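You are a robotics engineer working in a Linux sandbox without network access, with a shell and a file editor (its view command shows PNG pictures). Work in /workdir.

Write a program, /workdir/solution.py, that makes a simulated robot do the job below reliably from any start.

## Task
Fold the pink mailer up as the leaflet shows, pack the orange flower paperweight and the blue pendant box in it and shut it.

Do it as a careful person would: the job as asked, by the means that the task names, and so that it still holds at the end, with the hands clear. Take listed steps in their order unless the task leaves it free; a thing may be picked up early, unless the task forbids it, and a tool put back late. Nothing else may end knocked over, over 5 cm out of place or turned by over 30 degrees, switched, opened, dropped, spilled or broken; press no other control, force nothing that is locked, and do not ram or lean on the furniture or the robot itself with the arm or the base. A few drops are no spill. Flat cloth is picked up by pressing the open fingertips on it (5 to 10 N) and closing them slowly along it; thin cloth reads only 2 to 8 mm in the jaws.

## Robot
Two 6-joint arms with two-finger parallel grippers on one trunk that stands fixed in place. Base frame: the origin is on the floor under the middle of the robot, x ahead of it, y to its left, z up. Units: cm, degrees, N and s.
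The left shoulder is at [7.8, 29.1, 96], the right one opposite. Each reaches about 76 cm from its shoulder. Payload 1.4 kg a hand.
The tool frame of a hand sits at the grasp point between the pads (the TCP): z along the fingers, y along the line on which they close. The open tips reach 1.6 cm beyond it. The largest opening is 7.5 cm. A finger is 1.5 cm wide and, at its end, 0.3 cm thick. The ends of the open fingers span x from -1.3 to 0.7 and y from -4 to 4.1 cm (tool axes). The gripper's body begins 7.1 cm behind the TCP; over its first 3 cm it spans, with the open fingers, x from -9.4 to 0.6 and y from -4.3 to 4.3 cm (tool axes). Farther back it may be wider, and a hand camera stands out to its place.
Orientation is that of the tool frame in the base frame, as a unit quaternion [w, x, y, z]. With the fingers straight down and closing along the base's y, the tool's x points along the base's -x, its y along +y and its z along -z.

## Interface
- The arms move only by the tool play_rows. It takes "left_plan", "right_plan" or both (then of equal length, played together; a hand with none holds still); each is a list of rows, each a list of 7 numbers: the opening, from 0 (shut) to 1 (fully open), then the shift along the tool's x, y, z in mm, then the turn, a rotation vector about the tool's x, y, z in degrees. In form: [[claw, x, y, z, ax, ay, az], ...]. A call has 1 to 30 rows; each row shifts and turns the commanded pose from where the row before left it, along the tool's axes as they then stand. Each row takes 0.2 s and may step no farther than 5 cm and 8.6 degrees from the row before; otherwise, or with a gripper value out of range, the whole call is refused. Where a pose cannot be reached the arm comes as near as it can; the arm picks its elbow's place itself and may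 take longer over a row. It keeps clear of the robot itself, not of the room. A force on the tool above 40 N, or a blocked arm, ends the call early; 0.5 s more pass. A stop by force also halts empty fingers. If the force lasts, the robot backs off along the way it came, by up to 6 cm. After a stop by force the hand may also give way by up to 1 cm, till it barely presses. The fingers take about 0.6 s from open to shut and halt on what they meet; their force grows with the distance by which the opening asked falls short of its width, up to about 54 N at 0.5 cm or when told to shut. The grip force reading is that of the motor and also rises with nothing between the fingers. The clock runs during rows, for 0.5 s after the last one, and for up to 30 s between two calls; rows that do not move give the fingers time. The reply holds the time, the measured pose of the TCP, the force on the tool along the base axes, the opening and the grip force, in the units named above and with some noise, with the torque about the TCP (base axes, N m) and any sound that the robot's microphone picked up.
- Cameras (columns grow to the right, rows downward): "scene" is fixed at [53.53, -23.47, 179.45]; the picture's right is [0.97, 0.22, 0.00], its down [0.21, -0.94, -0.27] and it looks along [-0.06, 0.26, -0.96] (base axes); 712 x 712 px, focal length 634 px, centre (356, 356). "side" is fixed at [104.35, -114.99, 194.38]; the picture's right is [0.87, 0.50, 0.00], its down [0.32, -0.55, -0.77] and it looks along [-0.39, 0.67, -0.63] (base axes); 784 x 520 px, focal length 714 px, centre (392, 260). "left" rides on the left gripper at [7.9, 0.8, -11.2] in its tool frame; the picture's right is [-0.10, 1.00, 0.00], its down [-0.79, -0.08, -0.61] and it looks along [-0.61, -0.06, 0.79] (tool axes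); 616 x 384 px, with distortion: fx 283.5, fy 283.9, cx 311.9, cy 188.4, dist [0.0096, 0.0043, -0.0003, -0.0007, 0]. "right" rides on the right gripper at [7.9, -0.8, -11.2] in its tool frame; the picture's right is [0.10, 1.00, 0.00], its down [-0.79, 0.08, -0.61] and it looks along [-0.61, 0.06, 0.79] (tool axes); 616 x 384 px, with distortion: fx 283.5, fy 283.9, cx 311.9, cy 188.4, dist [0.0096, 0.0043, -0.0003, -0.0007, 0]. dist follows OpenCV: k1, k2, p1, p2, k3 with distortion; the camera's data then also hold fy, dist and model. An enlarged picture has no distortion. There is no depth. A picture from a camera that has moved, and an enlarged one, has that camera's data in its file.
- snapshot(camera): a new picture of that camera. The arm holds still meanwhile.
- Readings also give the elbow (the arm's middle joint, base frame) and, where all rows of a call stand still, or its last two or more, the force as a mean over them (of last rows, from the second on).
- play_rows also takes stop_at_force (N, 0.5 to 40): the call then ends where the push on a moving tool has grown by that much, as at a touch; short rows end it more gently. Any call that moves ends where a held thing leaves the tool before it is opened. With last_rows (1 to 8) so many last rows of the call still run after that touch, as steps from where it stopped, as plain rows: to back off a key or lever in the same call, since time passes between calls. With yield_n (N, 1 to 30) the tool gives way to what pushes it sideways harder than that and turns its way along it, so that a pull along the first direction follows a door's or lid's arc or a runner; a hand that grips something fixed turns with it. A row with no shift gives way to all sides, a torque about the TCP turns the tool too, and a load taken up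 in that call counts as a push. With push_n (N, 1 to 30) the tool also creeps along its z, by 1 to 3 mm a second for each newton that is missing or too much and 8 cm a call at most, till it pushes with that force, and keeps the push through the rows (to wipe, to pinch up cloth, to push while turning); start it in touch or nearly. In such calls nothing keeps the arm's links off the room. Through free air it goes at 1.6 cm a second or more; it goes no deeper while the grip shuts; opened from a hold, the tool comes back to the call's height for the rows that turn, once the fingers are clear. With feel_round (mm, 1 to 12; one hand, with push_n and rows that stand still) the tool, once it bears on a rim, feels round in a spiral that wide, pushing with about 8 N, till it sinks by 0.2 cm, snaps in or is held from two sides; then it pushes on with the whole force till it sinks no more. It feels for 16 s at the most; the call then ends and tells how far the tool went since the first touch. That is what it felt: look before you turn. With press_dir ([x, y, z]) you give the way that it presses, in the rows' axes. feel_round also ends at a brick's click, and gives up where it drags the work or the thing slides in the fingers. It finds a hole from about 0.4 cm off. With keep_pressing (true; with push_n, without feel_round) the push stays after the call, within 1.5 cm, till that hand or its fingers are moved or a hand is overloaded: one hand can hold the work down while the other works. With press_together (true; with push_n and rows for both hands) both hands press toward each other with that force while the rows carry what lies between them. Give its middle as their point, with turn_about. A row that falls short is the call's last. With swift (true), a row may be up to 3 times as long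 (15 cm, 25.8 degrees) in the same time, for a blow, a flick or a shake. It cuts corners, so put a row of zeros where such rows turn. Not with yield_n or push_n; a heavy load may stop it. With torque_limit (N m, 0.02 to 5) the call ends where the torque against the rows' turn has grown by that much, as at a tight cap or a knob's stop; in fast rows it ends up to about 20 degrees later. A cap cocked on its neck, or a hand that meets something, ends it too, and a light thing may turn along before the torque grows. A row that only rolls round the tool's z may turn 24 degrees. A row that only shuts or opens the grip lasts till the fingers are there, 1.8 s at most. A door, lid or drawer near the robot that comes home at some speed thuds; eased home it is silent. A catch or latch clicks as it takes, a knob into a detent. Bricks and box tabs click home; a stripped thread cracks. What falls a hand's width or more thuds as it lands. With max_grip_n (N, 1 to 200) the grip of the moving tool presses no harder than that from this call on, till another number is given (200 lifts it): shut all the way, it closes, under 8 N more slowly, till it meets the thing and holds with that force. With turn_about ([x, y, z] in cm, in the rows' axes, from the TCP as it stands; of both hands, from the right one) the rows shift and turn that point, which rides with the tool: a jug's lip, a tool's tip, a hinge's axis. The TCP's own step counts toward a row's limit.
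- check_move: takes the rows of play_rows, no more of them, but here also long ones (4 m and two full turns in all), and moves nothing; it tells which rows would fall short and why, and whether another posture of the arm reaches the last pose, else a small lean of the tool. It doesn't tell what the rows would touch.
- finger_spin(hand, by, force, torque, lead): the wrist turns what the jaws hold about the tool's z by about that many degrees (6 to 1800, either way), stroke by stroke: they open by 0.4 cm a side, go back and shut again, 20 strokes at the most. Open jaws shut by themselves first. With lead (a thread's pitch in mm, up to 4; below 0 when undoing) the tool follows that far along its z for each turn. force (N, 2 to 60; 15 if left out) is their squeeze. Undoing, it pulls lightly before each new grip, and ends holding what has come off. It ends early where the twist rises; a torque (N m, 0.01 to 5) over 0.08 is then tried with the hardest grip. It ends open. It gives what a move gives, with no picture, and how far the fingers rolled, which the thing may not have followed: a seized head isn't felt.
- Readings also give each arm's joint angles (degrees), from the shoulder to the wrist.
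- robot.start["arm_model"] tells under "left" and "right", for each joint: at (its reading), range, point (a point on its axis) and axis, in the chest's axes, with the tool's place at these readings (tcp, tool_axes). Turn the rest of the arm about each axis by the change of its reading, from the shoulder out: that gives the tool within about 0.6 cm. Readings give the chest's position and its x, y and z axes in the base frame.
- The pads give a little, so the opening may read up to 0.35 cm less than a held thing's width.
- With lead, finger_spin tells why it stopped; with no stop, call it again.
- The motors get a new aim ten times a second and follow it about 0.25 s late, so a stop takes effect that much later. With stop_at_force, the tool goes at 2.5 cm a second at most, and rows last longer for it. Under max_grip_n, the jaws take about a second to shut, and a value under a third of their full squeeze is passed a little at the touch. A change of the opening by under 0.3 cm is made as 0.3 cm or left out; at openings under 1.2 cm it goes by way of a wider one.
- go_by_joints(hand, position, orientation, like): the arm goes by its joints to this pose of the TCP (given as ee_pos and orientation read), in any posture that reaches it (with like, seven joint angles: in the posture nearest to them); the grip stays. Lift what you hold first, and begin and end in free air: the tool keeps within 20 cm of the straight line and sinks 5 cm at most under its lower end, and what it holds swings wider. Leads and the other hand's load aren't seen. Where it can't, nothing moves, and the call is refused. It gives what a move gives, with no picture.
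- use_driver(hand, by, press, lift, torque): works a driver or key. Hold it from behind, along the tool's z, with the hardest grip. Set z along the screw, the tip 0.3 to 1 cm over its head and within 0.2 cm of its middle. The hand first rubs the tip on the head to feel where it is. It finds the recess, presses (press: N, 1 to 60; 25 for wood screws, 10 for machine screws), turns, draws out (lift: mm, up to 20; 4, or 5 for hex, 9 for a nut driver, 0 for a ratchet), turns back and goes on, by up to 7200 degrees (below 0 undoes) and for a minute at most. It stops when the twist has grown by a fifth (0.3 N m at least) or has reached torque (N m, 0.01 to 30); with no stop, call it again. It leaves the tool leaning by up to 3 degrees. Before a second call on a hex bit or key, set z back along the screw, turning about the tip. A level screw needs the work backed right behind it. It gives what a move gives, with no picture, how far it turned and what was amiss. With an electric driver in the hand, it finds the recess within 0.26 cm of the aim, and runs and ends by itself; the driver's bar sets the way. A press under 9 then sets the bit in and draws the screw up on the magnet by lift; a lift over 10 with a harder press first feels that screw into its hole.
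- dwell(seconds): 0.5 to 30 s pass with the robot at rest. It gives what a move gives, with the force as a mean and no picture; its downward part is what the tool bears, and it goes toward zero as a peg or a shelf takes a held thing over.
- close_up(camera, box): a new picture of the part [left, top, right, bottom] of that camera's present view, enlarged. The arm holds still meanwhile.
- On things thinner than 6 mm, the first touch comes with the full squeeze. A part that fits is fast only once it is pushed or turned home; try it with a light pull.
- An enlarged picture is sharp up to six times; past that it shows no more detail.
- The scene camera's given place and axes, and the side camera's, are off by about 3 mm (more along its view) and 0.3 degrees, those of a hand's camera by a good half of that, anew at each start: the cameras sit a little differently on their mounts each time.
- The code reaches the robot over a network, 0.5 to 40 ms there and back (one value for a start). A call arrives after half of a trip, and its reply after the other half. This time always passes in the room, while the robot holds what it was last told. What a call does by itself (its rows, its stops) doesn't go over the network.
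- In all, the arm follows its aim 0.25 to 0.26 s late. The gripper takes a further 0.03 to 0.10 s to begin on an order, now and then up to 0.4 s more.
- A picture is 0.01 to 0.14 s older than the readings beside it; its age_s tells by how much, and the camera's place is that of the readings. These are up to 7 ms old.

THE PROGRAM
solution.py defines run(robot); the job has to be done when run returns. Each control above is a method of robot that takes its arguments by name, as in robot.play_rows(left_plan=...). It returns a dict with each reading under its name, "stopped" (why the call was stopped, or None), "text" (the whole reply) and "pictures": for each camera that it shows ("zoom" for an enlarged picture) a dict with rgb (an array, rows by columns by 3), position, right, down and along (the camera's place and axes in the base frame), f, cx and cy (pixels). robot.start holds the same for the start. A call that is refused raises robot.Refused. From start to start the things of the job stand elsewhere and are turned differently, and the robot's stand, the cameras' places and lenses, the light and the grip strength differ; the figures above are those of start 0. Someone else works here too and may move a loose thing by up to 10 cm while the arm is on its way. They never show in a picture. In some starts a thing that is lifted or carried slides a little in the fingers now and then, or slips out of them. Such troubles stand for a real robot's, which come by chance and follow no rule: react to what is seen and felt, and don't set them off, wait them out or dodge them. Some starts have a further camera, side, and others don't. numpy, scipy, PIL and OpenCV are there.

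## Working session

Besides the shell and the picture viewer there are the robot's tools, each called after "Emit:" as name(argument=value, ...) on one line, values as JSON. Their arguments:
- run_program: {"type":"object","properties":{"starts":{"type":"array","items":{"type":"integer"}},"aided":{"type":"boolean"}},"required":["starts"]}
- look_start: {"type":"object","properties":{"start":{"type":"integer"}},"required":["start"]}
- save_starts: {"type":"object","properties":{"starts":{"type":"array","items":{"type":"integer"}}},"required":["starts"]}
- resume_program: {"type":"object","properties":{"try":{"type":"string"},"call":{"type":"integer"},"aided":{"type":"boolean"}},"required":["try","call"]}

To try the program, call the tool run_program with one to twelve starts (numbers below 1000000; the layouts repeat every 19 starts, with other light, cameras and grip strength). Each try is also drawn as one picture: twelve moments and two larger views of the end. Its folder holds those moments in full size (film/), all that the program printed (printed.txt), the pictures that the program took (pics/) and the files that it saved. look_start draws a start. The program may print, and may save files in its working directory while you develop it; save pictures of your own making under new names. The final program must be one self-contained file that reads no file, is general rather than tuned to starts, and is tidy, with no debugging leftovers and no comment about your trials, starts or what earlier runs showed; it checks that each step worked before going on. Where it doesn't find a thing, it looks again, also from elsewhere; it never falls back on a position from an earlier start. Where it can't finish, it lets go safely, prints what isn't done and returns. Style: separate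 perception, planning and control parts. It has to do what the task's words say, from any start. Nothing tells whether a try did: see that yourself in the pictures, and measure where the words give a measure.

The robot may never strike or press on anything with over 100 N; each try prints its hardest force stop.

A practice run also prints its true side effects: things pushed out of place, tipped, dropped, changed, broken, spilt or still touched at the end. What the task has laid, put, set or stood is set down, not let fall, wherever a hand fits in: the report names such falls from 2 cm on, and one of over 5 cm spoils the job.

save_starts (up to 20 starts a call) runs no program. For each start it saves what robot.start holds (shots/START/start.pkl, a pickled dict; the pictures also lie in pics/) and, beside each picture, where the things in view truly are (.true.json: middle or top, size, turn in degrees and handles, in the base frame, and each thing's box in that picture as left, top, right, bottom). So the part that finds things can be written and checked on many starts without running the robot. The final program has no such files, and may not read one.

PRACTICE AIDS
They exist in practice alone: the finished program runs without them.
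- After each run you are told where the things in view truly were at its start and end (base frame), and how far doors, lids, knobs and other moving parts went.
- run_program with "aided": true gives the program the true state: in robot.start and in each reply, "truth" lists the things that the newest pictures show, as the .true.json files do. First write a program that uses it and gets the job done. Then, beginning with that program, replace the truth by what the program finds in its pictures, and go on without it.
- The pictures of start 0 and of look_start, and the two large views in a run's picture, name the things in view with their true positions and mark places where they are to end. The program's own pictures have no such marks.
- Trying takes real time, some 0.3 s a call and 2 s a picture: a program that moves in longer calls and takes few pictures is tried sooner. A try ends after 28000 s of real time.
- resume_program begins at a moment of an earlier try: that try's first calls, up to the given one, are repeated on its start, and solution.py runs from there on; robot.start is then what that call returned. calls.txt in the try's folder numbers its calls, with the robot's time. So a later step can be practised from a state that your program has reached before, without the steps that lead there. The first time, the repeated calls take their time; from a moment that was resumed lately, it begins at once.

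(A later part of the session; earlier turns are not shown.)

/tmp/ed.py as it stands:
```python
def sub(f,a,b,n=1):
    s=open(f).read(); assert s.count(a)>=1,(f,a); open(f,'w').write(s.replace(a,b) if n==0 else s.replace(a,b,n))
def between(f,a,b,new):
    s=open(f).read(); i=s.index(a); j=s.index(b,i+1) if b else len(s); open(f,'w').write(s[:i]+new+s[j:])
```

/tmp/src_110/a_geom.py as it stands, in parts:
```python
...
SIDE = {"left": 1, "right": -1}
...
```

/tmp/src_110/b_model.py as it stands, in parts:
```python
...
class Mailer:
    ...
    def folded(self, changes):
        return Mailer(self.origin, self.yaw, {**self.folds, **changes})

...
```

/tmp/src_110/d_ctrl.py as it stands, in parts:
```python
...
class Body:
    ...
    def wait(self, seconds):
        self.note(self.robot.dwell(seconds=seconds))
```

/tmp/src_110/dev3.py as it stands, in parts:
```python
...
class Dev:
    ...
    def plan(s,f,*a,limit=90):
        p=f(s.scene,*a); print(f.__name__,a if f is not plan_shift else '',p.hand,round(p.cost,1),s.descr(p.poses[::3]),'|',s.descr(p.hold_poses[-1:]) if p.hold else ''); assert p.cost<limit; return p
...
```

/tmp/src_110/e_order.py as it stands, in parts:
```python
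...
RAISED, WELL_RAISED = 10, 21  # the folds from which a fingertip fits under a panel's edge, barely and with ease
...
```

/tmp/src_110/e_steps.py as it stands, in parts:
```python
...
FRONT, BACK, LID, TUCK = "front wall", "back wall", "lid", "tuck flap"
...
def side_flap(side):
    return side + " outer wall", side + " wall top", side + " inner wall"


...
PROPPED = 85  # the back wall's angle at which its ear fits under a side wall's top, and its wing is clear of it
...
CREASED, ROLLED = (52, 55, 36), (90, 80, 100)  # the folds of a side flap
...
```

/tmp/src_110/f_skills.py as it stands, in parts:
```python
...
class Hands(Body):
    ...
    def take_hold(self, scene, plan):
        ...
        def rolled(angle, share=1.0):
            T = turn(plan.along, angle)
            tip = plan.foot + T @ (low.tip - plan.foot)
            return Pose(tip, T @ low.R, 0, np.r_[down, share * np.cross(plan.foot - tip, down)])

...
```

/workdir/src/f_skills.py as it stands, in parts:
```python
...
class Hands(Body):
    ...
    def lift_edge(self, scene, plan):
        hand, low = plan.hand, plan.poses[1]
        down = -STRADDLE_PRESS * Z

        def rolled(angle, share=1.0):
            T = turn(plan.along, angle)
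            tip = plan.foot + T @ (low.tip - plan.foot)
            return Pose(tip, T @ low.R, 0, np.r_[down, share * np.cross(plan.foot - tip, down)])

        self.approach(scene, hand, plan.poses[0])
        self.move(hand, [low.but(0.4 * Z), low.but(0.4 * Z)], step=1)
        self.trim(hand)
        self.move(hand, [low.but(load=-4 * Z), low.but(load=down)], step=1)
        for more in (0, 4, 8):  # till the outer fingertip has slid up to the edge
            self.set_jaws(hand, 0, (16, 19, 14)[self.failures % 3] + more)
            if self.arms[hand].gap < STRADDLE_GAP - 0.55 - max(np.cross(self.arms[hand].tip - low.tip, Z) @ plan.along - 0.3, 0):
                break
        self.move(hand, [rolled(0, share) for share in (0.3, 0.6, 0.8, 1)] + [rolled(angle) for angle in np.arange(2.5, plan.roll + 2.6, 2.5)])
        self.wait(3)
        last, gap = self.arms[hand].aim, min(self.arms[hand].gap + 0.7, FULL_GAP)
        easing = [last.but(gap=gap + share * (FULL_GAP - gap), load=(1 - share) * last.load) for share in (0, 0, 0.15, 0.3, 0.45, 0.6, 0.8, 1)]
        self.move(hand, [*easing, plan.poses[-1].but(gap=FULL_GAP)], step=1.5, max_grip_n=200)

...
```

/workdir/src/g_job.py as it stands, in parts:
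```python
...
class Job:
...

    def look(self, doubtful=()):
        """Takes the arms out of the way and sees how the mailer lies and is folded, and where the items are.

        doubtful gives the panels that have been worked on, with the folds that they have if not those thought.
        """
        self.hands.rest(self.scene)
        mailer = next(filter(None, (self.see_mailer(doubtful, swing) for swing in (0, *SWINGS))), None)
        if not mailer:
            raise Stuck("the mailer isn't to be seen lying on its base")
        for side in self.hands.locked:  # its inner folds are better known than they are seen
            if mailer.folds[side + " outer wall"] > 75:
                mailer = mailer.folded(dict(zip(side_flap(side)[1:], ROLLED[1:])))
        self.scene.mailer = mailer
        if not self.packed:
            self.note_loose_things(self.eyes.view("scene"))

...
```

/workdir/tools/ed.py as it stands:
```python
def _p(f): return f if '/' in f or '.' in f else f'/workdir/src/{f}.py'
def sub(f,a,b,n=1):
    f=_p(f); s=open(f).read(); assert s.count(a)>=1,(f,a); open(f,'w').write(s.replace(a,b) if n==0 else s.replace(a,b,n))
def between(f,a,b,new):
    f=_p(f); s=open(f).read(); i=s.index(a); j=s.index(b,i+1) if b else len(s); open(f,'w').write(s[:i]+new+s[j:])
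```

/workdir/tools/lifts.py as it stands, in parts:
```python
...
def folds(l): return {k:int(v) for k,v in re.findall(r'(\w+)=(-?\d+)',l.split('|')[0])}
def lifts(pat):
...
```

```bash
cd /workdir && sed -n 1,139p src/f_skills.py
```

```text
# ============================================================================ control: skills

EMPTY = 0.1  # what shut jaws read with nothing between them
BACK_OFF = -4.5 * Z  # in the hand's axes


class Hands(Body):
    """Carries out plans."""

    def __init__(self, robot):
        super().__init__(robot)
        self.eyes = Eyes(robot, self.arms)
        self.helper, self.held, self.pinching, self.way_back = None, None, False, BACK_OFF
        self.failures = 0  # of the step in hand
        self.locked = set()  # the sides whose tabs have clicked home

    def approach(self, scene, hand, pose):
        """Brings a hand near the mailer, and makes sure that this hasn't been moved meanwhile."""
        self.travel(scene, hand, pose)
        if self.failures < 3 and not self.helper and not self.eyes.in_place(scene.mailer):
            raise Moved("the mailer isn't where it was")

    def rest(self, scene):
        """Takes both arms out of the way, the upper one first."""
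        for hand in sorted(SIDE, key=lambda hand: -self.arms[hand].tip[2]) * 3:
            arm = self.arms[hand]
            try:
                if not arm.at_rest:
                    self.travel(scene, hand, Pose(*forward(hand, REST), FULL_GAP))
                if arm.adrift:
                    self.send_afresh(hand)
            except (Stuck, self.robot.Refused):
                with suppress(Stuck):
                    self.move(hand, [arm.aim.but(3 * Z - 3 * arm.aim.R[:, 2], load=NO_LOAD)], step=1.5)

    def release(self, scene):
        """Frees both hands from whatever they hold or press on, the helping one last."""
        for hand in sorted(SIDE, key=lambda hand: hand == self.helper):
            arm = self.arms[hand]
            if scene.distance(arm.tip) < 5:
                with suppress(Stuck):
                    self.let_go(hand, min(arm.gap + 3, FULL_GAP))
                    self.move(hand, [arm.aim.but(3 * Z)], step=1.5)
        self.helper = None

    def enter(self, hand, poses, step=1.0):
        """Leads a hand exactly through poses at which it should meet nothing yet."""
        arm = self.arms[hand]
        self.trim(hand, 0.3, 1)
        self.move(hand, [*poses, poses[-1]], step)
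        if np.linalg.norm(arm.tip - arm.aim.tip) > 1.8:
            raise Stuck(f"the {hand} hand met something on its way in")
        self.trim(hand, 0.3, 1)

    def pinch(self, hand, force, thickness=CARD):
        """Shuts the jaws on card, and makes sure that they have it."""
        self.set_jaws(hand, 0, force)
        if not EMPTY < self.arms[hand].gap < thickness + 0.5:
            raise Stuck(f"the {hand} hand missed the card")

    def take_hold(self, scene, plan):
        hand, hold, poses = OTHER[plan.hand], plan.hold, plan.hold_poses
        self.approach(scene, hand, poses[0])
        self.helper, self.way_back = hand, (poses[0].tip - poses[1].tip) @ poses[1].R
        self.enter(hand, poses[1:2], 1.2)
        gap = 0 if hold.pinch else poses[1].gap
        if hold.pinch:
            self.pinch(hand, hold.pinch, hold.thickness)
        turning = [pose.but(gap=0) for pose in poses[2:5] if pose.load.any()]
        self.move(hand, [poses[1].but(gap=gap, load=-hold.press * Z), *turning], step=0.6, swing=3)
        self.held, self.pinching = self.arms[hand].aim, bool(hold.pinch)

    def let_go(self, hand, gap=PINCH_GAP, way=BACK_OFF):
        """Unloads a hand, opens it if it is shut on something, and draws it back."""
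        arm = self.arms[hand]
        pose = arm.aim.but(load=NO_LOAD)
        if hand == self.helper:
            self.helper, way = None, self.way_back
        if EMPTY < arm.gap < gap or arm.gap > max(pose.gap, EMPTY) + 0.1:
            self.move(hand, [pose] + [pose.but(gap=gap)] * 3, max_grip_n=200)
            pose = pose.but(gap=gap)
        self.move(hand, [pose, pose.but(pose.R @ way)], step=1.5)

    def work(self, hand, poses, step=1.0, swing=4.0, share=1.0, **options):
        """Moves the working hand, on past stops for card that leaves the jaws, while a helping hand takes up its sideways push."""
        arm = self.arms[hand]
        for _ in range(4):
            plans = {name: [] for name in (hand, self.helper) if name}
            for pose in poses:
                rows = arm.rows_along([pose], step, swing)
                plans[hand] += rows
                if self.helper:
                    plans[self.helper] += self.rows_to_resist(pose.tip, -share * pose.load[:3] * [1, 1, 0], len(rows))
            if self.play(plans, **options):
                return
            poses = poses[np.argmin([pose.distance(arm.aim.but(gap=arm.gap)) for pose in poses]):]

    def rows_to_resist(self, point, push, count):
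        """Rows in which the helping hand builds up a push that acts at a point."""
        helper, held = self.arms[self.helper], self.held
        twist = np.cross(point - held.tip, push) * self.pinching
        loads = np.linspace(helper.aim.load, np.r_[push[:2], held.load[2], twist], count + 1)[1:]
        return [row for load in loads for row in helper.rows_to(held.but(load=load))]

    def steer(self, hand, poses, most, tolerance=0.3, step=1.0, give_up=np.inf):
        """Leads the fingertips through poses, pushing harder, up to a limit, where they lag behind."""
        arm, extra = self.arms[hand], np.zeros(3)
        for pose in poses:
            for count in range(4):
                load = pose.load[:3] + extra
                load *= min(1, most / max(np.linalg.norm(load), 1e-6))
                self.work(hand, [pose.but(load=load)], step)
                lag = pose.tip - arm.tip
                extra = load - pose.load[:3] + 0.7 * np.linalg.solve(arm.compliance() + 0.08 * np.eye(3), lag)
                if np.linalg.norm(lag) < (tolerance if count == 0 or pose is poses[-1] else give_up / 2):
                    break
            if np.linalg.norm(lag) > give_up:
                raise Stuck(f"the {hand} hand is held up")

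    def slide_in(self, hand, poses, most):
        """Slides the fingertips through poses, easing them off the table where they jam on it; gives the lag that is left."""
        arm, load = self.arms[hand], np.zeros(3)
        self.move(hand, poses, step=0.9)
        for _ in range(5):
            lag = poses[-1].tip - arm.tip
            if np.linalg.norm(lag) < 0.45:
                break
            load += lag * [1.1, 1.1, 2.8]
            load *= min(1, most / np.linalg.norm(load))
            self.work(hand, [poses[-1].but(load=load)])
        return np.linalg.norm(poses[-1].tip - arm.tip)

    def push_along(self, hand, poses, pushes, force, lead=5):
        """Pushes the fingertips along a path, aiming just ahead of them, and harder, up to the given pushes, where they stall."""
        arm, path = self.arms[hand], finely([pose.but(load=push) for pose, push in zip(poses, pushes)], 0.25)
        tips, last = np.array([pose.tip for pose in path]), len(path) - 1
        at, push, aside, stalls = 0, force, np.zeros(3), 0
```

```bash
cd /workdir && ./py 300 <<'EOF'
from lifts import lifts
L=[l for l in lifts('1[01][0-9]') if l['kind'][1]=='S']
print(len(L))
import numpy as np
ok=[l for l in L if l['after']>=10 and l['before']<8]; bad=[l for l in L if l['after']<10]
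print('ok g2',np.round(sorted(l['g2'] for l in ok),1)[[0,1,2,3,4,5,8,12,20,-5,-1]])
print('ok after',sorted(l['after'] for l in ok)[:10])
for l in bad: print(l['run'],l['kind'],l['before'],l['after'],round(l['gap'],2),round(l['g2'],2))
for l in L:
    if l['before']>=8: print('again',l['run'],l['kind'],l['before'],l['after'],round(l['gap'],2),round(l['g2'],2))
EOF
```

```text
Traceback (most recent call last):
  File "/tmp/scr/py_7330.py", line 2, in <module>
    L=[l for l in lifts('1[01][0-9]') if l['kind'][1]=='S']
                  ~~~~~^^^^^^^^^^^^^^
  File "/workdir/tools/lifts.py", line 8, in lifts
    run=f.split('/')[3]; L=open(f).read().split('\n'); R=records(run)
                                                         ~~~~~~~^^^^^
  File "/workdir/tools/log.py", line 5, in records
    with open(f'/workdir/runs/{run}/log.pkl','rb') as f:
         ~~~~^^^^^^^^^^^^^^^^^^^^^^^^^^^^^^^^^^^^^
FileNotFoundError: [Errno 2] No such file or directory: '/workdir/runs/102_start76/log.pkl'
```

```bash
cd /workdir && grep -n "def fit_mailer" -A48 src/b_sight.py
```

```text
279:def fit_mailer(above, others, mailer, doubtful=()):
280-    """The mailer as views show it, from a guess that may be far out at the folds of the doubtful panels."""
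281-    mailer = fit_place(above, mailer)
282-    others = [aimed(view, mailer, 0.5, (0.8, 0.5, 0.3)) for view in others]
283-    for panel in doubtful:
284-        mailer = search_fold((above, *others), mailer, panel)
285-    spreads = [0.5, 0.5, 2] + [6 if name in doubtful else 2.5 for name in PANELS][1:]
286-
287-    def model(x):
288-        state, twists = nudged(mailer, x[:len(spreads)]), x[len(spreads):].reshape(-1, 3)
289-        return [(state, above)] + [(state, panned(view, twist)) for view, twist in zip(others, twists)]
290-
291-    fitted = model(adjust(model, spreads + [0.3] * 3 * len(others), (0.6, 0.45, 0.3, 0.2, 0.2)))
292-    mailer, views = fitted[0][0], [view for _, view in fitted]
293-    more = [panel for panel in ill_fitting(views, mailer) if panel not in doubtful]
294-    return fit_mailer(above, views[1:], mailer, [panel for panel in PANELS if panel in (*doubtful, *more)]) if more else fit_lid(views, mailer)
295-
296-
297-def agreement(view, mailer, reach=0.3):
298-    """The share of the mailer's borders that a view shows in their places, and their number."""
299-    matches = Edges(mailer, view, reach).matches
300-    return matches.sum() / (len(matches) + 5), len(matches)
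```

```bash
cd /workdir && ./py 500 <<'EOF'
from lifts import lifts
L=[l for p in ('10[3-9]','110') for l in lifts(p) if l['kind'][1]=='S']
print(len(L))
import numpy as np
ok=[l for l in L if l['after']>=10 and l['before']<8]; bad=[l for l in L if l['after']<10]
print('ok g2',np.round(sorted(l['g2'] for l in ok),1)[[0,1,2,3,4,5,8,12,20,-5,-1]])
print('ok after',sorted(l['after'] for l in ok)[:10])
for l in bad: print(l['run'],l['kind'],l['before'],l['after'],round(l['gap'],2),round(l['g2'],2))
for l in L:
    if l['before']>=8: print('again',l['run'],l['kind'],l['before'],l['after'],round(l['gap'],2),round(l['g2'],2))
EOF
```

```text
169
ok g2 [3.9 4.2 4.5 4.6 4.6 4.6 4.6 4.6 4.6 5.2 5.3]
ok after [12, 12, 16, 17, 17, 17, 17, 17, 17, 17]
104:93 lS 0 1 6.58 0.0
104:93 lS 1 2 6.64 1.16
108:124 lS 0 0 6.52 2.48
108:124 lS 0 0 6.48 0.0
108:124 lS 0 2 6.48 3.04
109:129 lS 0 0 6.48 2.16
109:133 lS 0 4 6.65 2.87
110:152 lS 0 8 6.66 3.58
again 107:115 lS 12 29 6.35 4.62
again 109:132 lS 22 42 5.18 3.94
again 110:132 lS 17 33 5.59 4.48
again 110:132 lS 20 36 0.62 0.3
again 110:150 lS 23 36 1.28 0.49
again 110:150 rS 17 33 5.38 4.48
again 110:151 lS 21 71 6.11 0.26
again 110:151 lS 21 35 0.57 0.47
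again 110:152 rS 9 27 5.54 4.24
```

```bash
cd /workdir && grep -n "def fold_side" -A32 src/f_skills.py; grep -n "STRADDLE_GAP *=\|STRADDLE_GAP,.*=" src/*.py; grep -n "def plan_lift_edge" -A30 src/e_steps.py; cat b4.sh
```

```text
296:    def fold_side(self, scene, plan):
297-        """Creases and rolls in a side flap, following the mailer where it slides meanwhile."""
298-        self.take_hold(scene, plan)
299-        standing = scene.mailer.folded({BACK: PROPPED} if plan.propped else {})
300-
301-        def followed():
302-            slip = self.slip(plan, standing)
303-            return scene.having(standing.put(standing.place + slip)), plan, slip
304-
305-        if plan.creasing:
306-            self.crease_top(*followed())
307-            standing = standing.folded(dict(zip(side_flap(plan.hand), CREASED)))
308-        if self.roll_in(*followed()):
309-            self.locked.update(SIDE if self.clicks > 1 else [plan.hand])
310-        self.let_go(self.helper)
311-
312-    def shift(self, scene, plan):
313-        hand, poses = plan.hand, plan.poses
314-        self.approach(scene, hand, poses[0])
315-        self.enter(hand, poses[1:2], 1.5)
316-        self.pinch(hand, 20)
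317-        self.move(hand, [pose.but(gap=0) for pose in poses[2:]], step=1.5, swing=4)
318-        self.let_go(hand, way=(poses[0].tip - poses[1].tip) @ poses[1].R)
319-
320-    def pull_out(self, scene, plan):
321-        hand, (above, *sliding) = plan.hand, plan.poses
322-        pull = np.r_[TABLE_FRICTION * 2 * DRAG_PRESS * unit(sliding[-1].tip - sliding[0].tip), 0, 0, 0]
323-        self.take_hold(scene, plan)
324-        self.travel(scene, hand, above)
325-        self.move(hand, [sliding[0].but(load=NO_LOAD), sliding[0]] + [pose.but(load=pose.load + pull) for pose in sliding + sliding[-1:]], step=0.5)
326-        self.let_go(hand)
327-        self.let_go(self.helper)
328-
src/e_steps.py:185:STRADDLE_GAP, STRADDLE_PRESS = 7.4, 25
src/e_steps.py:206:        stations = [Station(place(height), lambda R: (R[..., 2, 0] / 0.3) ** 2, STRADDLE_GAP, touching=tuple(PANELS), steady=60, turned=turn(along, angle))
193:def plan_lift_edge(scene, panel, roll):
194-    """One fingertip stands behind a flat panel's crease, the other at its edge; the hand then rolls over the first."""
195-    mailer = scene.mailer
196-    out = mailer.axes @ PANELS[panel][2]
197-    along = np.cross(out, Z)
198-    attitudes = swung(with_jaws(out, -Z), out, range(-30, 31, 6))
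199-    plans = []
200-    for u, v in FREE_EDGES[panel.replace("left ", "").replace("right ", "")]:
201-        foot = mailer.at(u * PANELS[panel][2][0] or u, v, CARD) - out * (STRADDLE_GAP - 0.8)
202-
203-        def place(height, foot=foot):
204-            return lambda R: foot + R[..., 1] * np.sign(R[..., 1] @ out)[..., None] * STRADDLE_GAP / 2 + Z * (height + 0.55 * np.abs(R[..., 2, :1]))
205-
206-        stations = [Station(place(height), lambda R: (R[..., 2, 0] / 0.3) ** 2, STRADDLE_GAP, touching=tuple(PANELS), steady=60, turned=turn(along, angle))
207-                    for height, angle in ((2.5, -2.5), (0, -2.5), (0, roll / 2), (0, roll), (3, roll))]
208-        down = -STRADDLE_PRESS * Z
209-        stations[1:4] = [station.straining(np.r_[down, share * np.cross(-out * STRADDLE_GAP / 2, down)]) for station, share in zip(stations[1:4], (0.5, 0.9, 0.8))]
210-        for hand in SIDE:
211-            plans.append(plan_alone(scene, hand, stations, attitudes))
212-            plans[-1].foot, plans[-1].along, plans[-1].roll = foot, along, roll
213-    return cheapest(plans)
214-
215-
216-def fold_angles(start, top, step):
217-    return np.linspace(start, top, int(np.ceil((top - start) / step)) + 1)
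218-
219-
220-def as_sweep(plan, mailer, panel, angles, force, limits):
221-    """Marks a plan as one whose last poses push a panel through these angles: with that force at first, and up to the limits."""
222-    plan.panel, plan.angles, plan.force = panel, angles, force
223-    plan.pushes = [limit * mailer.folded({panel: angle}).facing(panel) for angle, limit in zip(angles, limits)]
#!/bin/bash
# b4.sh 'python lines' [run call]...   dev build of the whole job
cd /workdir
lines="$1"; shift
( cat src/{a_geom,b_model,b_sight,b_things,b_eyes,c_plan,e_steps,e_move,e_order,d_ctrl,f_skills,g_job}.py
if [ "$lines" != final ]; then cat src/dev2.py src/dev4.py; echo "$lines"; echo "STATE=None; STATES=[]"
while [ -n "$1" ]; do echo "STATES.append('$(base64 -w0 runs/$1/mark_$2.pkl)')"; grep "MARK $2 " runs/$1/printed.txt >&2; shift; shift; done; fi ) > solution.py
python3 -c "import ast;ast.parse(open('solution.py').read())"; python3 -m pyflakes solution.py 2>/dev/null | head
```

```bash
cd /workdir && ./py <<'EOF'
from ed import *
sub('f_skills','''        self.locked = set()  # the sides whose tabs have clicked home
''','''        self.raised = set()  # the panels whose edges were felt to come up in the jaws
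        self.locked = set()  # the sides whose tabs have clicked home
''')
sub('f_skills','''[rolled(angle) for angle in np.arange(2.5, plan.roll + 2.6, 2.5)])
        self.wait(3)
''','''[rolled(angle) for angle in np.arange(2.5, plan.roll + 2.6, 2.5)])
        if self.arms[hand].gap > 4.3:
            self.raised.add(plan.panel)
        self.wait(3)
''')
sub('f_skills','''        self.take_hold(scene, plan)
        standing = scene.mailer.folded({BACK: PROPPED} if plan.propped else {})
''','''        self.raised.discard(plan.hand + " inner wall")
        self.take_hold(scene, plan)
        standing = scene.mailer.folded({BACK: PROPPED} if plan.propped else {})
''')
sub('e_steps','plans[-1].foot, plans[-1].along, plans[-1].roll = foot, along, roll','plans[-1].panel, plans[-1].foot, plans[-1].along, plans[-1].roll = panel, foot, along, roll')
sub('g_job','''        for side in self.hands.locked:  # its inner folds are better known than they are seen
            if mailer.folds[side + " outer wall"] > 75:
                mailer = mailer.folded(dict(zip(side_flap(side)[1:], ROLLED[1:])))
        self.scene.mailer = mailer
''','''        self.scene.mailer = self.as_felt(mailer)
''')
sub('g_job','''    def look(self, doubtful=()):
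''','''    def as_felt(self, mailer):
        """The mailer as seen, but for those folds of the side flaps that the hands know better than the cameras."""
        for side in SIDE:
            outer, top, inner = flap = side_flap(side)
            if side in self.hands.locked and mailer.folds[outer] > 75:
                mailer = mailer.folded({top: ROLLED[1], inner: ROLLED[2]})
            elif inner in self.hands.raised and sum(mailer.folds[panel] for panel in flap) < RAISED:
                mailer = mailer.folded({outer: 0, top: 0, inner: 16})
        return mailer

    def look(self, doubtful=()):
''')
EOF
grep -n "def side_flap" -A3 src/*.py; grep -n "locked" src/dev*.py tools/dry.py tools/off2.py | head; (./b4.sh 'UNTIL=0' && timeout 400 python3 tools/off2.py 9 | tail -3)
```

```text
src/e_steps.py:59:def side_flap(side):
src/e_steps.py-60-    return side + " outer wall", side + " wall top", side + " inner wall"
src/e_steps.py-61-
src/e_steps.py-62-
tools/dry.py:46:        def fold_side(sc,p): fs(sc,p); H.locked.add(p.hand)


cpu 16.9
```

```bash
cd /workdir && NOPACK=1 timeout 560 python3 tools/dry.py 9 15 2>&1 | tail -6; tail -3 /tmp/dry_9.txt /tmp/dry_15.txt | cut -c1-200; ./b4.sh final; wc solution.py; grep -n -i "truth\|debug\|TODO\|open(\|pickle" solution.py | head; rm -rf /tmp/src_111; cp -r src /tmp/src_111; df -h /workdir | tail -1
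```

```text
  2867  18525 150478 solution.py
/dev/vda        252G  4.8G   77G   6% /
tail: option used in invalid context -- 3
```

```bash
cd /workdir && ls -la /tmp/dry_9.txt /tmp/dry_15.txt; for n in 9 15; do tail -n 4 /tmp/dry_$n.txt | cut -c1-200; grep -c . /tmp/dry_$n.txt; grep -i "Traceback\|stuck" /tmp/dry_$n.txt; done
```

```text
-rw-r--r-- 1 agent agent 1190 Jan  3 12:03 /tmp/dry_15.txt
-rw-r--r-- 1 agent agent  925 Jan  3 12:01 /tmp/dry_9.txt
  fold in the tuck flap left 3  cpu 0
  tip the lid left 6  cpu 0
  shut the lid left 0  cpu 0
END 9 cpu 29
22
  fold in the tuck flap left 1  cpu 0
  tip the lid left 6  cpu 0
  shut the lid left 0  cpu 0
END 15 cpu 117
26
```

Emit:
run_program(starts=[167,168,169,170,171,172,173,174,175,176,177,178], aided=false)

```text
start 167: the program ran to its end; ended at 1956 s after 937 calls; force stops 0; side effects: none; picture: runs/111_start167/film.png
truly, at the start (base frame, cm): pink mailer middle [30.5, 13.3, 74.1], turned -18.0 degrees; orange flower paperweight middle [49.9, -14.7, 76.2], turned 39.0 degrees; pink mailer inside top [30.6, 13.7, 74.3], turned -18.0 degrees; blue pendant box middle [43.3, -6.6, 76.1], turned 44.0 degrees; pink mailer back wall middle [32.9, 20.7, 74.1], turned to -0.0 degrees (shut 90.0, open 0.0); pink mailer front wall middle [28.1, 5.9, 74.1], turned to 0.0 degrees (shut 90.0, open 0.0); pink mailer left outer wall middle [19.5, 16.8, 74.1], turned to -0.0 degrees (shut 90.0, open 0.0); pink mailer left back ear middle [22.6, 23.9, 74.1], turned to 0.0 degrees (shut 90.0, open 0.0); pink mailer right outer wall middle [41.4, 9.8, 74.1], turned to -0.0 degrees (shut 90.0, open 0.0); pink mailer left front ear middle [17.9, 9.3, 74.1], turned to -0.0 degrees (shut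 90.0, open 0.0); pink mailer left wall top middle [16.7, 17.7, 74.1], turned to -0.0 degrees (shut 90.0, open 0.0); pink mailer right back ear middle [43.1, 17.3, 74.1], turned to 0.0 degrees (shut 90.0, open 0.0); pink mailer lid middle [35.2, 28.0, 74.1], turned to -0.0 degrees (shut 90.0, open 0.0); pink mailer right front ear middle [38.4, 2.7, 74.1], turned to -0.0 degrees (shut 90.0, open 0.0); pink mailer right wall top middle [44.3, 8.9, 74.1], turned to -0.0 degrees (shut 90.0, open 0.0); pink mailer left inner wall middle [13.9, 18.6, 74.1], turned to -0.0 degrees (shut 90.0, open 0.0)
truly, at the end (base frame, cm): pink mailer middle [35.3, 14.9, 74.1], turned -28.0 degrees; orange flower paperweight middle [49.9, -14.9, 76.2], turned 40.0 degrees; pink mailer inside top [35.5, 15.3, 74.3], turned -28.0 degrees; blue pendant box middle [43.1, -7.2, 76.1], turned 46.0 degrees; pink mailer tuck flap middle [43.9, 30.7, 86.1], turned to 1.0 degrees (shut 90.0, open 0.0); pink mailer left lid wing middle [32.9, 30.7, 81.2], turned to 1.1 degrees (shut 90.0, open 0.0); pink mailer lid middle [41.3, 26.1, 81.2], turned to -0.6 degrees (shut 90.0, open 0.0); pink mailer left inner wall middle [26.7, 19.6, 80.0], turned to 59.1 degrees (shut 90.0, open 0.0); pink mailer left back ear middle [30.1, 24.0, 77.5], turned to 78.8 degrees (shut 90.0, open 0.0); pink mailer left wall top middle [24.6, 20.7, 78.6], turned to 45.0 degrees (shut 90.0, open 0.0); pink mailer left outer wall middle [26.0, 19.9, 76.2], turned to 51.1 degrees (shut 90.0, open 0.0); pink mailer back wall middle [38.7, 21.1, 76.0], turned to 43.2 degrees (shut 90.0, open 0.0); pink mailer left front ear middle [26.2, 16.0, 77.0], turned to 89.8 degrees (shut 90.0, open 0.0); pink mailer right lid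 wing middle [49.8, 21.5, 81.2], turned to -1.3 degrees (shut 90.0, open 0.0); mailer leaflet middle [56.2, 37.8, 87.3], turned -60.0 degrees; pink mailer right back ear middle [45.3, 15.7, 77.5], turned to 90.5 degrees (shut 90.0, open 0.0)
truly, parts that move: pink mailer back wall turns from 90 (shut) to 0 (open) degrees: -0 at the start, -0.1 to 90.6 on the way, 43.2 at the end; pink mailer front wall turns from 90 (shut) to 0 (open) degrees: 0 at the start, 0 to 159.4 on the way, 79.6 at the end; pink mailer left outer wall turns from 90 (shut) to 0 (open) degrees: -0 at the start, -0.8 to 90.5 on the way, 51.1 at the end; pink mailer left back ear turns from 90 (shut) to 0 (open) degrees: 0 at the start, 0 to 150.6 on the way, 78.8 at the end; pink mailer right outer wall turns from 90 (shut) to 0 (open) degrees: -0 at the start, -0.1 to 90.5 on the way, 26.8 at the end; pink mailer left front ear turns from 90 (shut) to 0 (open) degrees: -0 at the start, -73.8 to 158 on the way, 89.8 at the end; pink mailer left wall top turns from 90 (shut) to 0 (open) degrees: -0 at the start, -0.1 to 89.3 on the way, 45 at the end; pink mailer right back ear turns from 90 (shut) to 0 (open) degrees: 0 at the start, 0 to 152.5 on the way, 90.5 at the end
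Trying to roll in the right side: the mailer isn't where it was
Trying to roll in the right side: the arms can't get at it
Trying to roll in the right side: the arms can't get at it
Trying to roll in the right side: the arms can't get at it
Trying to roll in the right side: the arms can't get at it
Trying to roll in the right side: the arms can't get at it
Stopped: failed to roll in the right side. Not done: roll in the sides; pack the paperweight and the pendant box; fold in the lid's wings; tuck the lid in.

start 168: the program ran to its end; ended at 1535 s after 784 calls; force stops 0; side effects: none; picture: runs/111_start168/film.png
truly, at the start (base frame, cm): pink mailer middle [27.0, 10.5, 74.1], turned -46.0 degrees; orange flower paperweight middle [55.2, -23.0, 76.2], turned -17.0 degrees; pink mailer inside top [27.3, 10.7, 74.3], turned -46.0 degrees; blue pendant box middle [58.3, -13.0, 76.1], turned -12.0 degrees; pink mailer front wall middle [21.4, 5.0, 74.1], turned to 0.0 degrees (shut 90.0, open 0.0); pink mailer back wall middle [32.6, 15.9, 74.1], turned to -0.0 degrees (shut 90.0, open 0.0); pink mailer right outer wall middle [35.0, 2.2, 74.1], turned to -0.0 degrees (shut 90.0, open 0.0); pink mailer left outer wall middle [19.0, 18.7, 74.1], turned to -0.0 degrees (shut 90.0, open 0.0); pink mailer right front ear middle [29.0, -2.6, 74.1], turned to -0.0 degrees (shut 90.0, open 0.0); pink mailer left front ear middle [14.0, 12.8, 74.1], turned to -0.0 degrees (shut 90.0, open 0.0); pink mailer right back ear middle [40.0, 8.1, 74.1], turned to 0.0 degrees (shut 90.0, open 0.0); pink mailer left back ear middle [25.0, 23.5, 74.1], turned to 0.0 degrees (shut 90.0, open 0.0); pink mailer right wall top middle [37.1, 0.1, 74.1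], turned to -0.0 degrees (shut 90.0, open 0.0); pink mailer left wall top middle [16.9, 20.8, 74.1], turned to -0.0 degrees (shut 90.0, open 0.0); pink mailer lid middle [38.1, 21.2, 74.1], turned to -0.0 degrees (shut 90.0, open 0.0); pink mailer right inner wall middle [39.1, -2.0, 74.1], turned to -0.0 degrees (shut 90.0, open 0.0)
truly, at the end (base frame, cm): pink mailer middle [43.4, 13.9, 74.1], turned -91.0 degrees; orange flower paperweight middle [43.6, 9.7, 75.4], turned 33.0 degrees; pink mailer inside top [43.8, 13.9, 74.3], turned -91.0 degrees; blue pendant box middle [43.2, 17.0, 75.3], turned -90.0 degrees; pink mailer left wall top middle [43.6, 22.4, 79.5], turned to 85.2 degrees (shut 90.0, open 0.0); pink mailer left front ear middle [40.6, 22.5, 76.7], turned to 89.4 degrees (shut 90.0, open 0.0); pink mailer left lid wing middle [43.6, 21.6, 77.4], turned to 88.8 degrees (shut 90.0, open 0.0); pink mailer left outer wall middle [43.6, 22.7, 76.8], turned to 89.5 degrees (shut 90.0, open 0.0); pink mailer left inner wall middle [43.6, 22.0, 76.9], turned to 94.0 degrees (shut 90.0, open 0.0); pink mailer left back ear middle [46.5, 22.3, 76.6], turned to 89.4 degrees (shut 90.0, open 0.0); pink mailer lid middle [43.5, 13.9, 79.3], turned to 90.9 degrees (shut 90.0, open 0.0); pink mailer front wall middle [38.2, 14.0, 76.8], turned to 89.3 degrees (shut 90.0, open 0.0); pink mailer tuck flap middle [38.5, 14.0, 76.8], turned to 88.6 degrees (shut 90.0, open 0.0); pink mailer back wall middle [48.5, 13.8, 76.8], turned to 91.2 degrees (shut 90.0, open 0.0); pink mailer right wall top middle [43.2, 5.4, 79.5], turned to 79.8 degrees (shut 90.0, open 0.0); pink mailer right lid wing middle [43.3, 6.2, 77.4], turned to 88.8 degrees (shut 90.0, open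 0.0)
truly, parts that move: pink mailer front wall turns from 90 (shut) to 0 (open) degrees: 0 at the start, 0 to 154.5 on the way, 89.3 at the end; pink mailer back wall turns from 90 (shut) to 0 (open) degrees: -0 at the start, -0.1 to 91.5 on the way, 91.2 at the end; pink mailer right outer wall turns from 90 (shut) to 0 (open) degrees: -0 at the start, -0.1 to 90.6 on the way, 89.6 at the end; pink mailer left outer wall turns from 90 (shut) to 0 (open) degrees: -0 at the start, -0.1 to 90.5 on the way, 89.5 at the end; pink mailer right front ear turns from 90 (shut) to 0 (open) degrees: -0 at the start, -57.5 to 150.4 on the way, 89.4 at the end; pink mailer left front ear turns from 90 (shut) to 0 (open) degrees: -0 at the start, -57.5 to 159.8 on the way, 89.4 at the end; pink mailer right back ear turns from 90 (shut) to 0 (open) degrees: 0 at the start, 0 to 145.4 on the way, 89.4 at the end; pink mailer left back ear turns from 90 (shut) to 0 (open) degrees: 0 at the start, 0 to 151.3 on the way, 89.4 at the end
The mailer is folded, packed and shut.

start 169: the program ran to its end; ended at 1755 s after 891 calls; force stops 0; side effects: none; picture: runs/111_start169/film.png
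truly, at the start (base frame, cm): pink mailer middle [38.3, 10.7, 74.1], turned -7.0 degrees; orange flower paperweight middle [60.4, -5.4, 76.2], turned 138.0 degrees; pink mailer inside top [38.4, 11.1, 74.3], turned -7.0 degrees; blue pendant box middle [53.4, -13.3, 76.1], turned 143.0 degrees; pink mailer back wall middle [39.3, 18.5, 74.1], turned to -0.0 degrees (shut 90.0, open 0.0); pink mailer left back ear middle [28.6, 19.6, 74.1], turned to 0.0 degrees (shut 90.0, open 0.0); pink mailer lid middle [40.2, 26.1, 74.1], turned to -0.0 degrees (shut 90.0, open 0.0); pink mailer left lid wing middle [30.6, 27.3, 74.1], turned to 0.0 degrees (shut 90.0, open 0.0); pink mailer left outer wall middle [26.9, 12.1, 74.1], turned to -0.0 degrees (shut 90.0, open 0.0); pink mailer left wall top middle [24.0, 12.5, 74.1], turned to -0.0 degrees (shut 90.0, open 0.0); pink mailer right back ear middle [49.9, 17.1, 74.1], turned to 0.0 degrees (shut 90.0, open 0.0); pink mailer left inner wall middle [21.1, 12.8, 74.1], turned to -0.0 degrees (shut 90.0, open 0.0); pink mailer front wall middle [37.4, 3.0, 74.1], turned to 0.0 degrees (shut 90.0, open 0.0); pink mailer right lid wing middle [49.7, 25.0, 74.1], turned to 0.0 degrees (shut 90.0, open 0.0); pink mailer tuck flap middle [41.0, 33.3, 74.1], turned to -0.0 degrees (shut 90.0, open 0.0); pink mailer left front ear middle [26.8, 4.4, 74.1], turned to -0.0 degrees (shut 90.0, open 0.0)
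truly, at the end (base frame, cm): pink mailer middle [41.2, 13.2, 74.1], turned -88.0 degrees; orange flower paperweight middle [42.5, 9.9, 75.4], turned 130.0 degrees; pink mailer inside top [41.6, 13.2, 74.3], turned -88.0 degrees; blue pendant box middle [41.5, 16.4, 75.3], turned 92.0 degrees; pink mailer left wall top middle [41.0, 21.7, 79.5], turned to 81.2 degrees (shut 90.0, open 0.0); pink mailer left front ear middle [38.0, 21.6, 76.7], turned to 89.4 degrees (shut 90.0, open 0.0); pink mailer left outer wall middle [40.9, 22.0, 76.8], turned to 89.5 degrees (shut 90.0, open 0.0); pink mailer left lid wing middle [41.0, 20.8, 77.3], turned to 92.5 degrees (shut 90.0, open 0.0); pink mailer left inner wall middle [41.0, 21.3, 77.0], turned to 97.9 degrees (shut 90.0, open 0.0); pink mailer left back ear middle [43.8, 21.7, 76.6], turned to 89.5 degrees (shut 90.0, open 0.0); pink mailer lid middle [41.3, 13.2, 79.2], turned to 91.2 degrees (shut 90.0, open 0.0); pink mailer front wall middle [36.0, 13.0, 76.8], turned to 89.3 degrees (shut 90.0, open 0.0); pink mailer tuck flap middle [36.3, 13.0, 76.7], turned to 88.3 degrees (shut 90.0, open 0.0); mailer leaflet middle [57.9, 38.9, 87.3], turned -49.0 degrees; pink mailer back wall middle [46.3, 13.3, 76.8], turned to 91.2 degrees (shut 90.0, open 0.0); pink mailer right wall top middle [41.5, 4.6, 79.5], turned to 79.6 degrees (shut 90.0, open 0.0)
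truly, parts that move: pink mailer back wall turns from 90 (shut) to 0 (open) degrees: -0 at the start, -0.1 to 91.5 on the way, 91.2 at the end; pink mailer left back ear turns from 90 (shut) to 0 (open) degrees: 0 at the start, -2.4 to 156.7 on the way, 89.5 at the end; pink mailer lid turns from 90 (shut) to 0 (open) degrees: -0 at the start, -8.1 to 91.5 on the way, 91.2 at the end; pink mailer left lid wing turns from 90 (shut) to 0 (open) degrees: 0 at the start, 0 to 155 on the way, 92.5 at the end; pink mailer left outer wall turns from 90 (shut) to 0 (open) degrees: -0 at the start, -1.1 to 90.6 on the way, 89.5 at the end; pink mailer left wall top turns from 90 (shut) to 0 (open) degrees: -0 at the start, -0.1 to 95.2 on the way, 81.2 at the end; pink mailer right back ear turns from 90 (shut) to 0 (open) degrees: 0 at the start, 0 to 146.9 on the way, 89.4 at the end; pink mailer left inner wall turns from 90 (shut) to 0 (open) degrees: -0 at the start, -0.2 to 106.7 on the way, 97.9 at the end
Trying to fold in the left back ear: the left hand missed the card
Trying to raise the edge of a back ear: the mailer isn't where it was
The mailer is folded, packed and shut.

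start 170: the program ran to its end; ended at 1746 s after 903 calls; force stops 1, the hardest at 40 N; side effects: none; picture: runs/111_start170/film.png
truly, at the start (base frame, cm): pink mailer middle [46.5, 23.8, 74.1], turned -114.0 degrees; orange flower paperweight middle [49.0, -13.9, 76.2], turned -143.0 degrees; pink mailer inside top [46.9, 23.6, 74.3], turned -114.0 degrees; blue pendant box middle [55.3, -22.3, 76.1], turned -138.0 degrees; pink mailer right front ear middle [35.2, 17.1, 74.1], turned to -0.0 degrees (shut 90.0, open 0.0); pink mailer front wall middle [39.4, 26.9, 74.1], turned to 0.0 degrees (shut 90.0, open 0.0); pink mailer right outer wall middle [41.8, 13.3, 74.1], turned to -0.0 degrees (shut 90.0, open 0.0); pink mailer right wall top middle [40.6, 10.5, 74.1], turned to -0.0 degrees (shut 90.0, open 0.0); pink mailer right inner wall middle [39.4, 7.9, 74.1], turned to -0.0 degrees (shut 90.0, open 0.0); pink mailer left front ear middle [43.9, 36.7, 74.1], turned to -0.0 degrees (shut 90.0, open 0.0); pink mailer right back ear middle [49.1, 10.8, 74.1], turned to 0.0 degrees (shut 90.0, open 0.0); pink mailer back wall middle [53.7, 20.6, 74.1], turned to -0.0 degrees (shut 90.0, open 0.0); pink mailer left outer wall middle [51.2, 34.3, 74.1], turned to -0.0 degrees (shut 90.0, open 0.0); pink mailer left wall top middle [52.4, 37.0, 74.1], turned to -0.0 degrees (shut 90.0, open 0.0); pink mailer left back ear middle [57.9, 30.4, 74.1], turned to 0.0 degrees (shut 90.0, open 0.0); pink mailer left inner wall middle [53.6, 39.6, 74.1], turned to -0.0 degrees (shut 90.0, open 0.0)
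truly, at the end (base frame, cm): pink mailer middle [41.8, 13.9, 74.1], turned -78.0 degrees; orange flower paperweight middle [40.1, 10.0, 75.4], turned -88.0 degrees; pink mailer inside top [42.2, 14.0, 74.3], turned -78.0 degrees; blue pendant box middle [41.6, 17.8, 75.3], turned -81.0 degrees; pink mailer left wall top middle [40.1, 22.3, 79.5], turned to 81.6 degrees (shut 90.0, open 0.0); pink mailer left front ear middle [37.2, 21.7, 76.7], turned to 89.4 degrees (shut 90.0, open 0.0); pink mailer left outer wall middle [40.0, 22.6, 76.8], turned to 89.5 degrees (shut 90.0, open 0.0); pink mailer left lid wing middle [40.3, 21.5, 77.3], turned to 88.8 degrees (shut 90.0, open 0.0); pink mailer left inner wall middle [40.2, 21.9, 77.0], turned to 97.5 degrees (shut 90.0, open 0.0); pink mailer left back ear middle [42.9, 22.8, 76.6], turned to 89.5 degrees (shut 90.0, open 0.0); pink mailer lid middle [41.9, 13.9, 79.2], turned to 91.2 degrees (shut 90.0, open 0.0); pink mailer front wall middle [36.7, 12.9, 76.8], turned to 89.3 degrees (shut 90.0, open 0.0); pink mailer tuck flap middle [37.0, 12.9, 76.7], turned to 88.3 degrees (shut 90.0, open 0.0); pink mailer back wall middle [46.8, 14.9, 76.8], turned to 91.2 degrees (shut 90.0, open 0.0); pink mailer right wall top middle [43.5, 5.6, 79.5], turned to 79.0 degrees (shut 90.0, open 0.0); pink mailer right lid wing middle [43.4, 6.4, 77.3], turned to 91.5 degrees (shut 90.0, open 0.0)
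truly, parts that move: pink mailer right front ear turns from 90 (shut) to 0 (open) degrees: -0 at the start, -72 to 153.7 on the way, 89.4 at the end; pink mailer front wall turns from 90 (shut) to 0 (open) degrees: 0 at the start, 0 to 158.9 on the way, 89.3 at the end; pink mailer right outer wall turns from 90 (shut) to 0 (open) degrees: -0 at the start, -0.1 to 90.9 on the way, 89.6 at the end; pink mailer right wall top turns from 90 (shut) to 0 (open) degrees: -0 at the start, -0.1 to 94 on the way, 79 at the end; pink mailer right inner wall turns from 90 (shut) to 0 (open) degrees: -0 at the start, -0 to 120.3 on the way, 100.1 at the end; pink mailer left front ear turns from 90 (shut) to 0 (open) degrees: -0 at the start, -72 to 155.5 on the way, 89.4 at the end; pink mailer right back ear turns from 90 (shut) to 0 (open) degrees: 0 at the start, 0 to 151 on the way, 89.5 at the end; pink mailer back wall turns from 90 (shut) to 0 (open) degrees: -0 at the start, -0 to 91.8 on the way, 91.2 at the end
Trying to raise the edge of the front wall: an arm was stopped by what it met
The mailer is folded, packed and shut.

start 171: the program ran to its end; ended at 1528 s after 800 calls; force stops 0; side effects: none; picture: runs/111_start171/film.png
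truly, at the start (base frame, cm): pink mailer middle [39.1, 13.8, 74.1], turned -58.0 degrees; orange flower paperweight middle [53.4, -9.9, 76.2], turned -124.0 degrees; pink mailer inside top [39.4, 14.0, 74.3], turned -58.0 degrees; blue pendant box middle [62.1, -15.8, 76.1], turned -119.0 degrees; pink mailer left front ear middle [26.9, 18.8, 74.1], turned to -0.0 degrees (shut 90.0, open 0.0); pink mailer left outer wall middle [33.0, 23.5, 74.1], turned to -0.0 degrees (shut 90.0, open 0.0); pink mailer front wall middle [32.5, 9.6, 74.1], turned to 0.0 degrees (shut 90.0, open 0.0); pink mailer left wall top middle [31.4, 26.0, 74.1], turned to -0.0 degrees (shut 90.0, open 0.0); pink mailer left inner wall middle [29.9, 28.5, 74.1], turned to -0.0 degrees (shut 90.0, open 0.0); pink mailer left back ear middle [39.9, 26.9, 74.1], turned to 0.0 degrees (shut 90.0, open 0.0); pink mailer back wall middle [45.7, 17.9, 74.1], turned to -0.0 degrees (shut 90.0, open 0.0); pink mailer right front ear middle [38.2, 0.6, 74.1], turned to -0.0 degrees (shut 90.0, open 0.0); pink mailer right outer wall middle [45.2, 4.0, 74.1], turned to -0.0 degrees (shut 90.0, open 0.0); pink mailer left lid wing middle [47.1, 30.1, 74.1], turned to 0.0 degrees (shut 90.0, open 0.0); pink mailer lid middle [52.2, 21.9, 74.1], turned to -0.0 degrees (shut 90.0, open 0.0); pink mailer right wall top middle [46.7, 1.5, 74.1], turned to -0.0 degrees (shut 90.0, open 0.0)
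truly, at the end (base frame, cm): pink mailer middle [41.6, 5.7, 74.1], turned -77.0 degrees; orange flower paperweight middle [43.1, 2.4, 75.4], turned -78.0 degrees; pink mailer inside top [42.0, 5.8, 74.3], turned -77.0 degrees; blue pendant box middle [41.3, 9.2, 75.3], turned -77.0 degrees; pink mailer left wall top middle [39.8, 14.0, 79.5], turned to 81.8 degrees (shut 90.0, open 0.0); pink mailer left front ear middle [36.9, 13.3, 76.7], turned to 89.4 degrees (shut 90.0, open 0.0); pink mailer left outer wall middle [39.7, 14.3, 76.8], turned to 89.5 degrees (shut 90.0, open 0.0); pink mailer left inner wall middle [39.8, 13.6, 77.0], turned to 97.3 degrees (shut 90.0, open 0.0); pink mailer left lid wing middle [40.0, 13.2, 77.3], turned to 91.0 degrees (shut 90.0, open 0.0); pink mailer left back ear middle [42.6, 14.6, 76.6], turned to 89.5 degrees (shut 90.0, open 0.0); pink mailer lid middle [41.7, 5.7, 79.3], turned to 91.1 degrees (shut 90.0, open 0.0); mailer leaflet middle [61.1, 44.1, 87.3], turned -34.0 degrees; pink mailer front wall middle [36.6, 4.6, 76.8], turned to 89.3 degrees (shut 90.0, open 0.0); pink mailer tuck flap middle [36.9, 4.6, 76.8], turned to 88.4 degrees (shut 90.0, open 0.0); pink mailer back wall middle [46.6, 6.8, 76.8], turned to 91.2 degrees (shut 90.0, open 0.0); pink mailer right wall top middle [43.5, -2.6, 79.5], turned to 79.6 degrees (shut 90.0, open 0.0)
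truly, parts that move: pink mailer left front ear turns from 90 (shut) to 0 (open) degrees: -0 at the start, -73 to 157.8 on the way, 89.4 at the end; pink mailer left outer wall turns from 90 (shut) to 0 (open) degrees: -0 at the start, -0.4 to 90.6 on the way, 89.5 at the end; pink mailer front wall turns from 90 (shut) to 0 (open) degrees: 0 at the start, 0 to 159.2 on the way, 89.3 at the end; pink mailer left wall top turns from 90 (shut) to 0 (open) degrees: -0 at the start, -0.2 to 98.5 on the way, 81.8 at the end; pink mailer left inner wall turns from 90 (shut) to 0 (open) degrees: -0 at the start, -0 to 103.3 on the way, 97.3 at the end; pink mailer left back ear turns from 90 (shut) to 0 (open) degrees: 0 at the start, 0 to 146.9 on the way, 89.5 at the end; pink mailer back wall turns from 90 (shut) to 0 (open) degrees: -0 at the start, -0 to 91.5 on the way, 91.2 at the end; pink mailer right front ear turns from 90 (shut) to 0 (open) degrees: -0 at the start, -73 to 146.9 on the way, 89.4 at the end
The mailer is folded, packed and shut.

start 172: the program ran to its end; ended at 1454 s after 746 calls; force stops 0; side effects: none; picture: runs/111_start172/film.png
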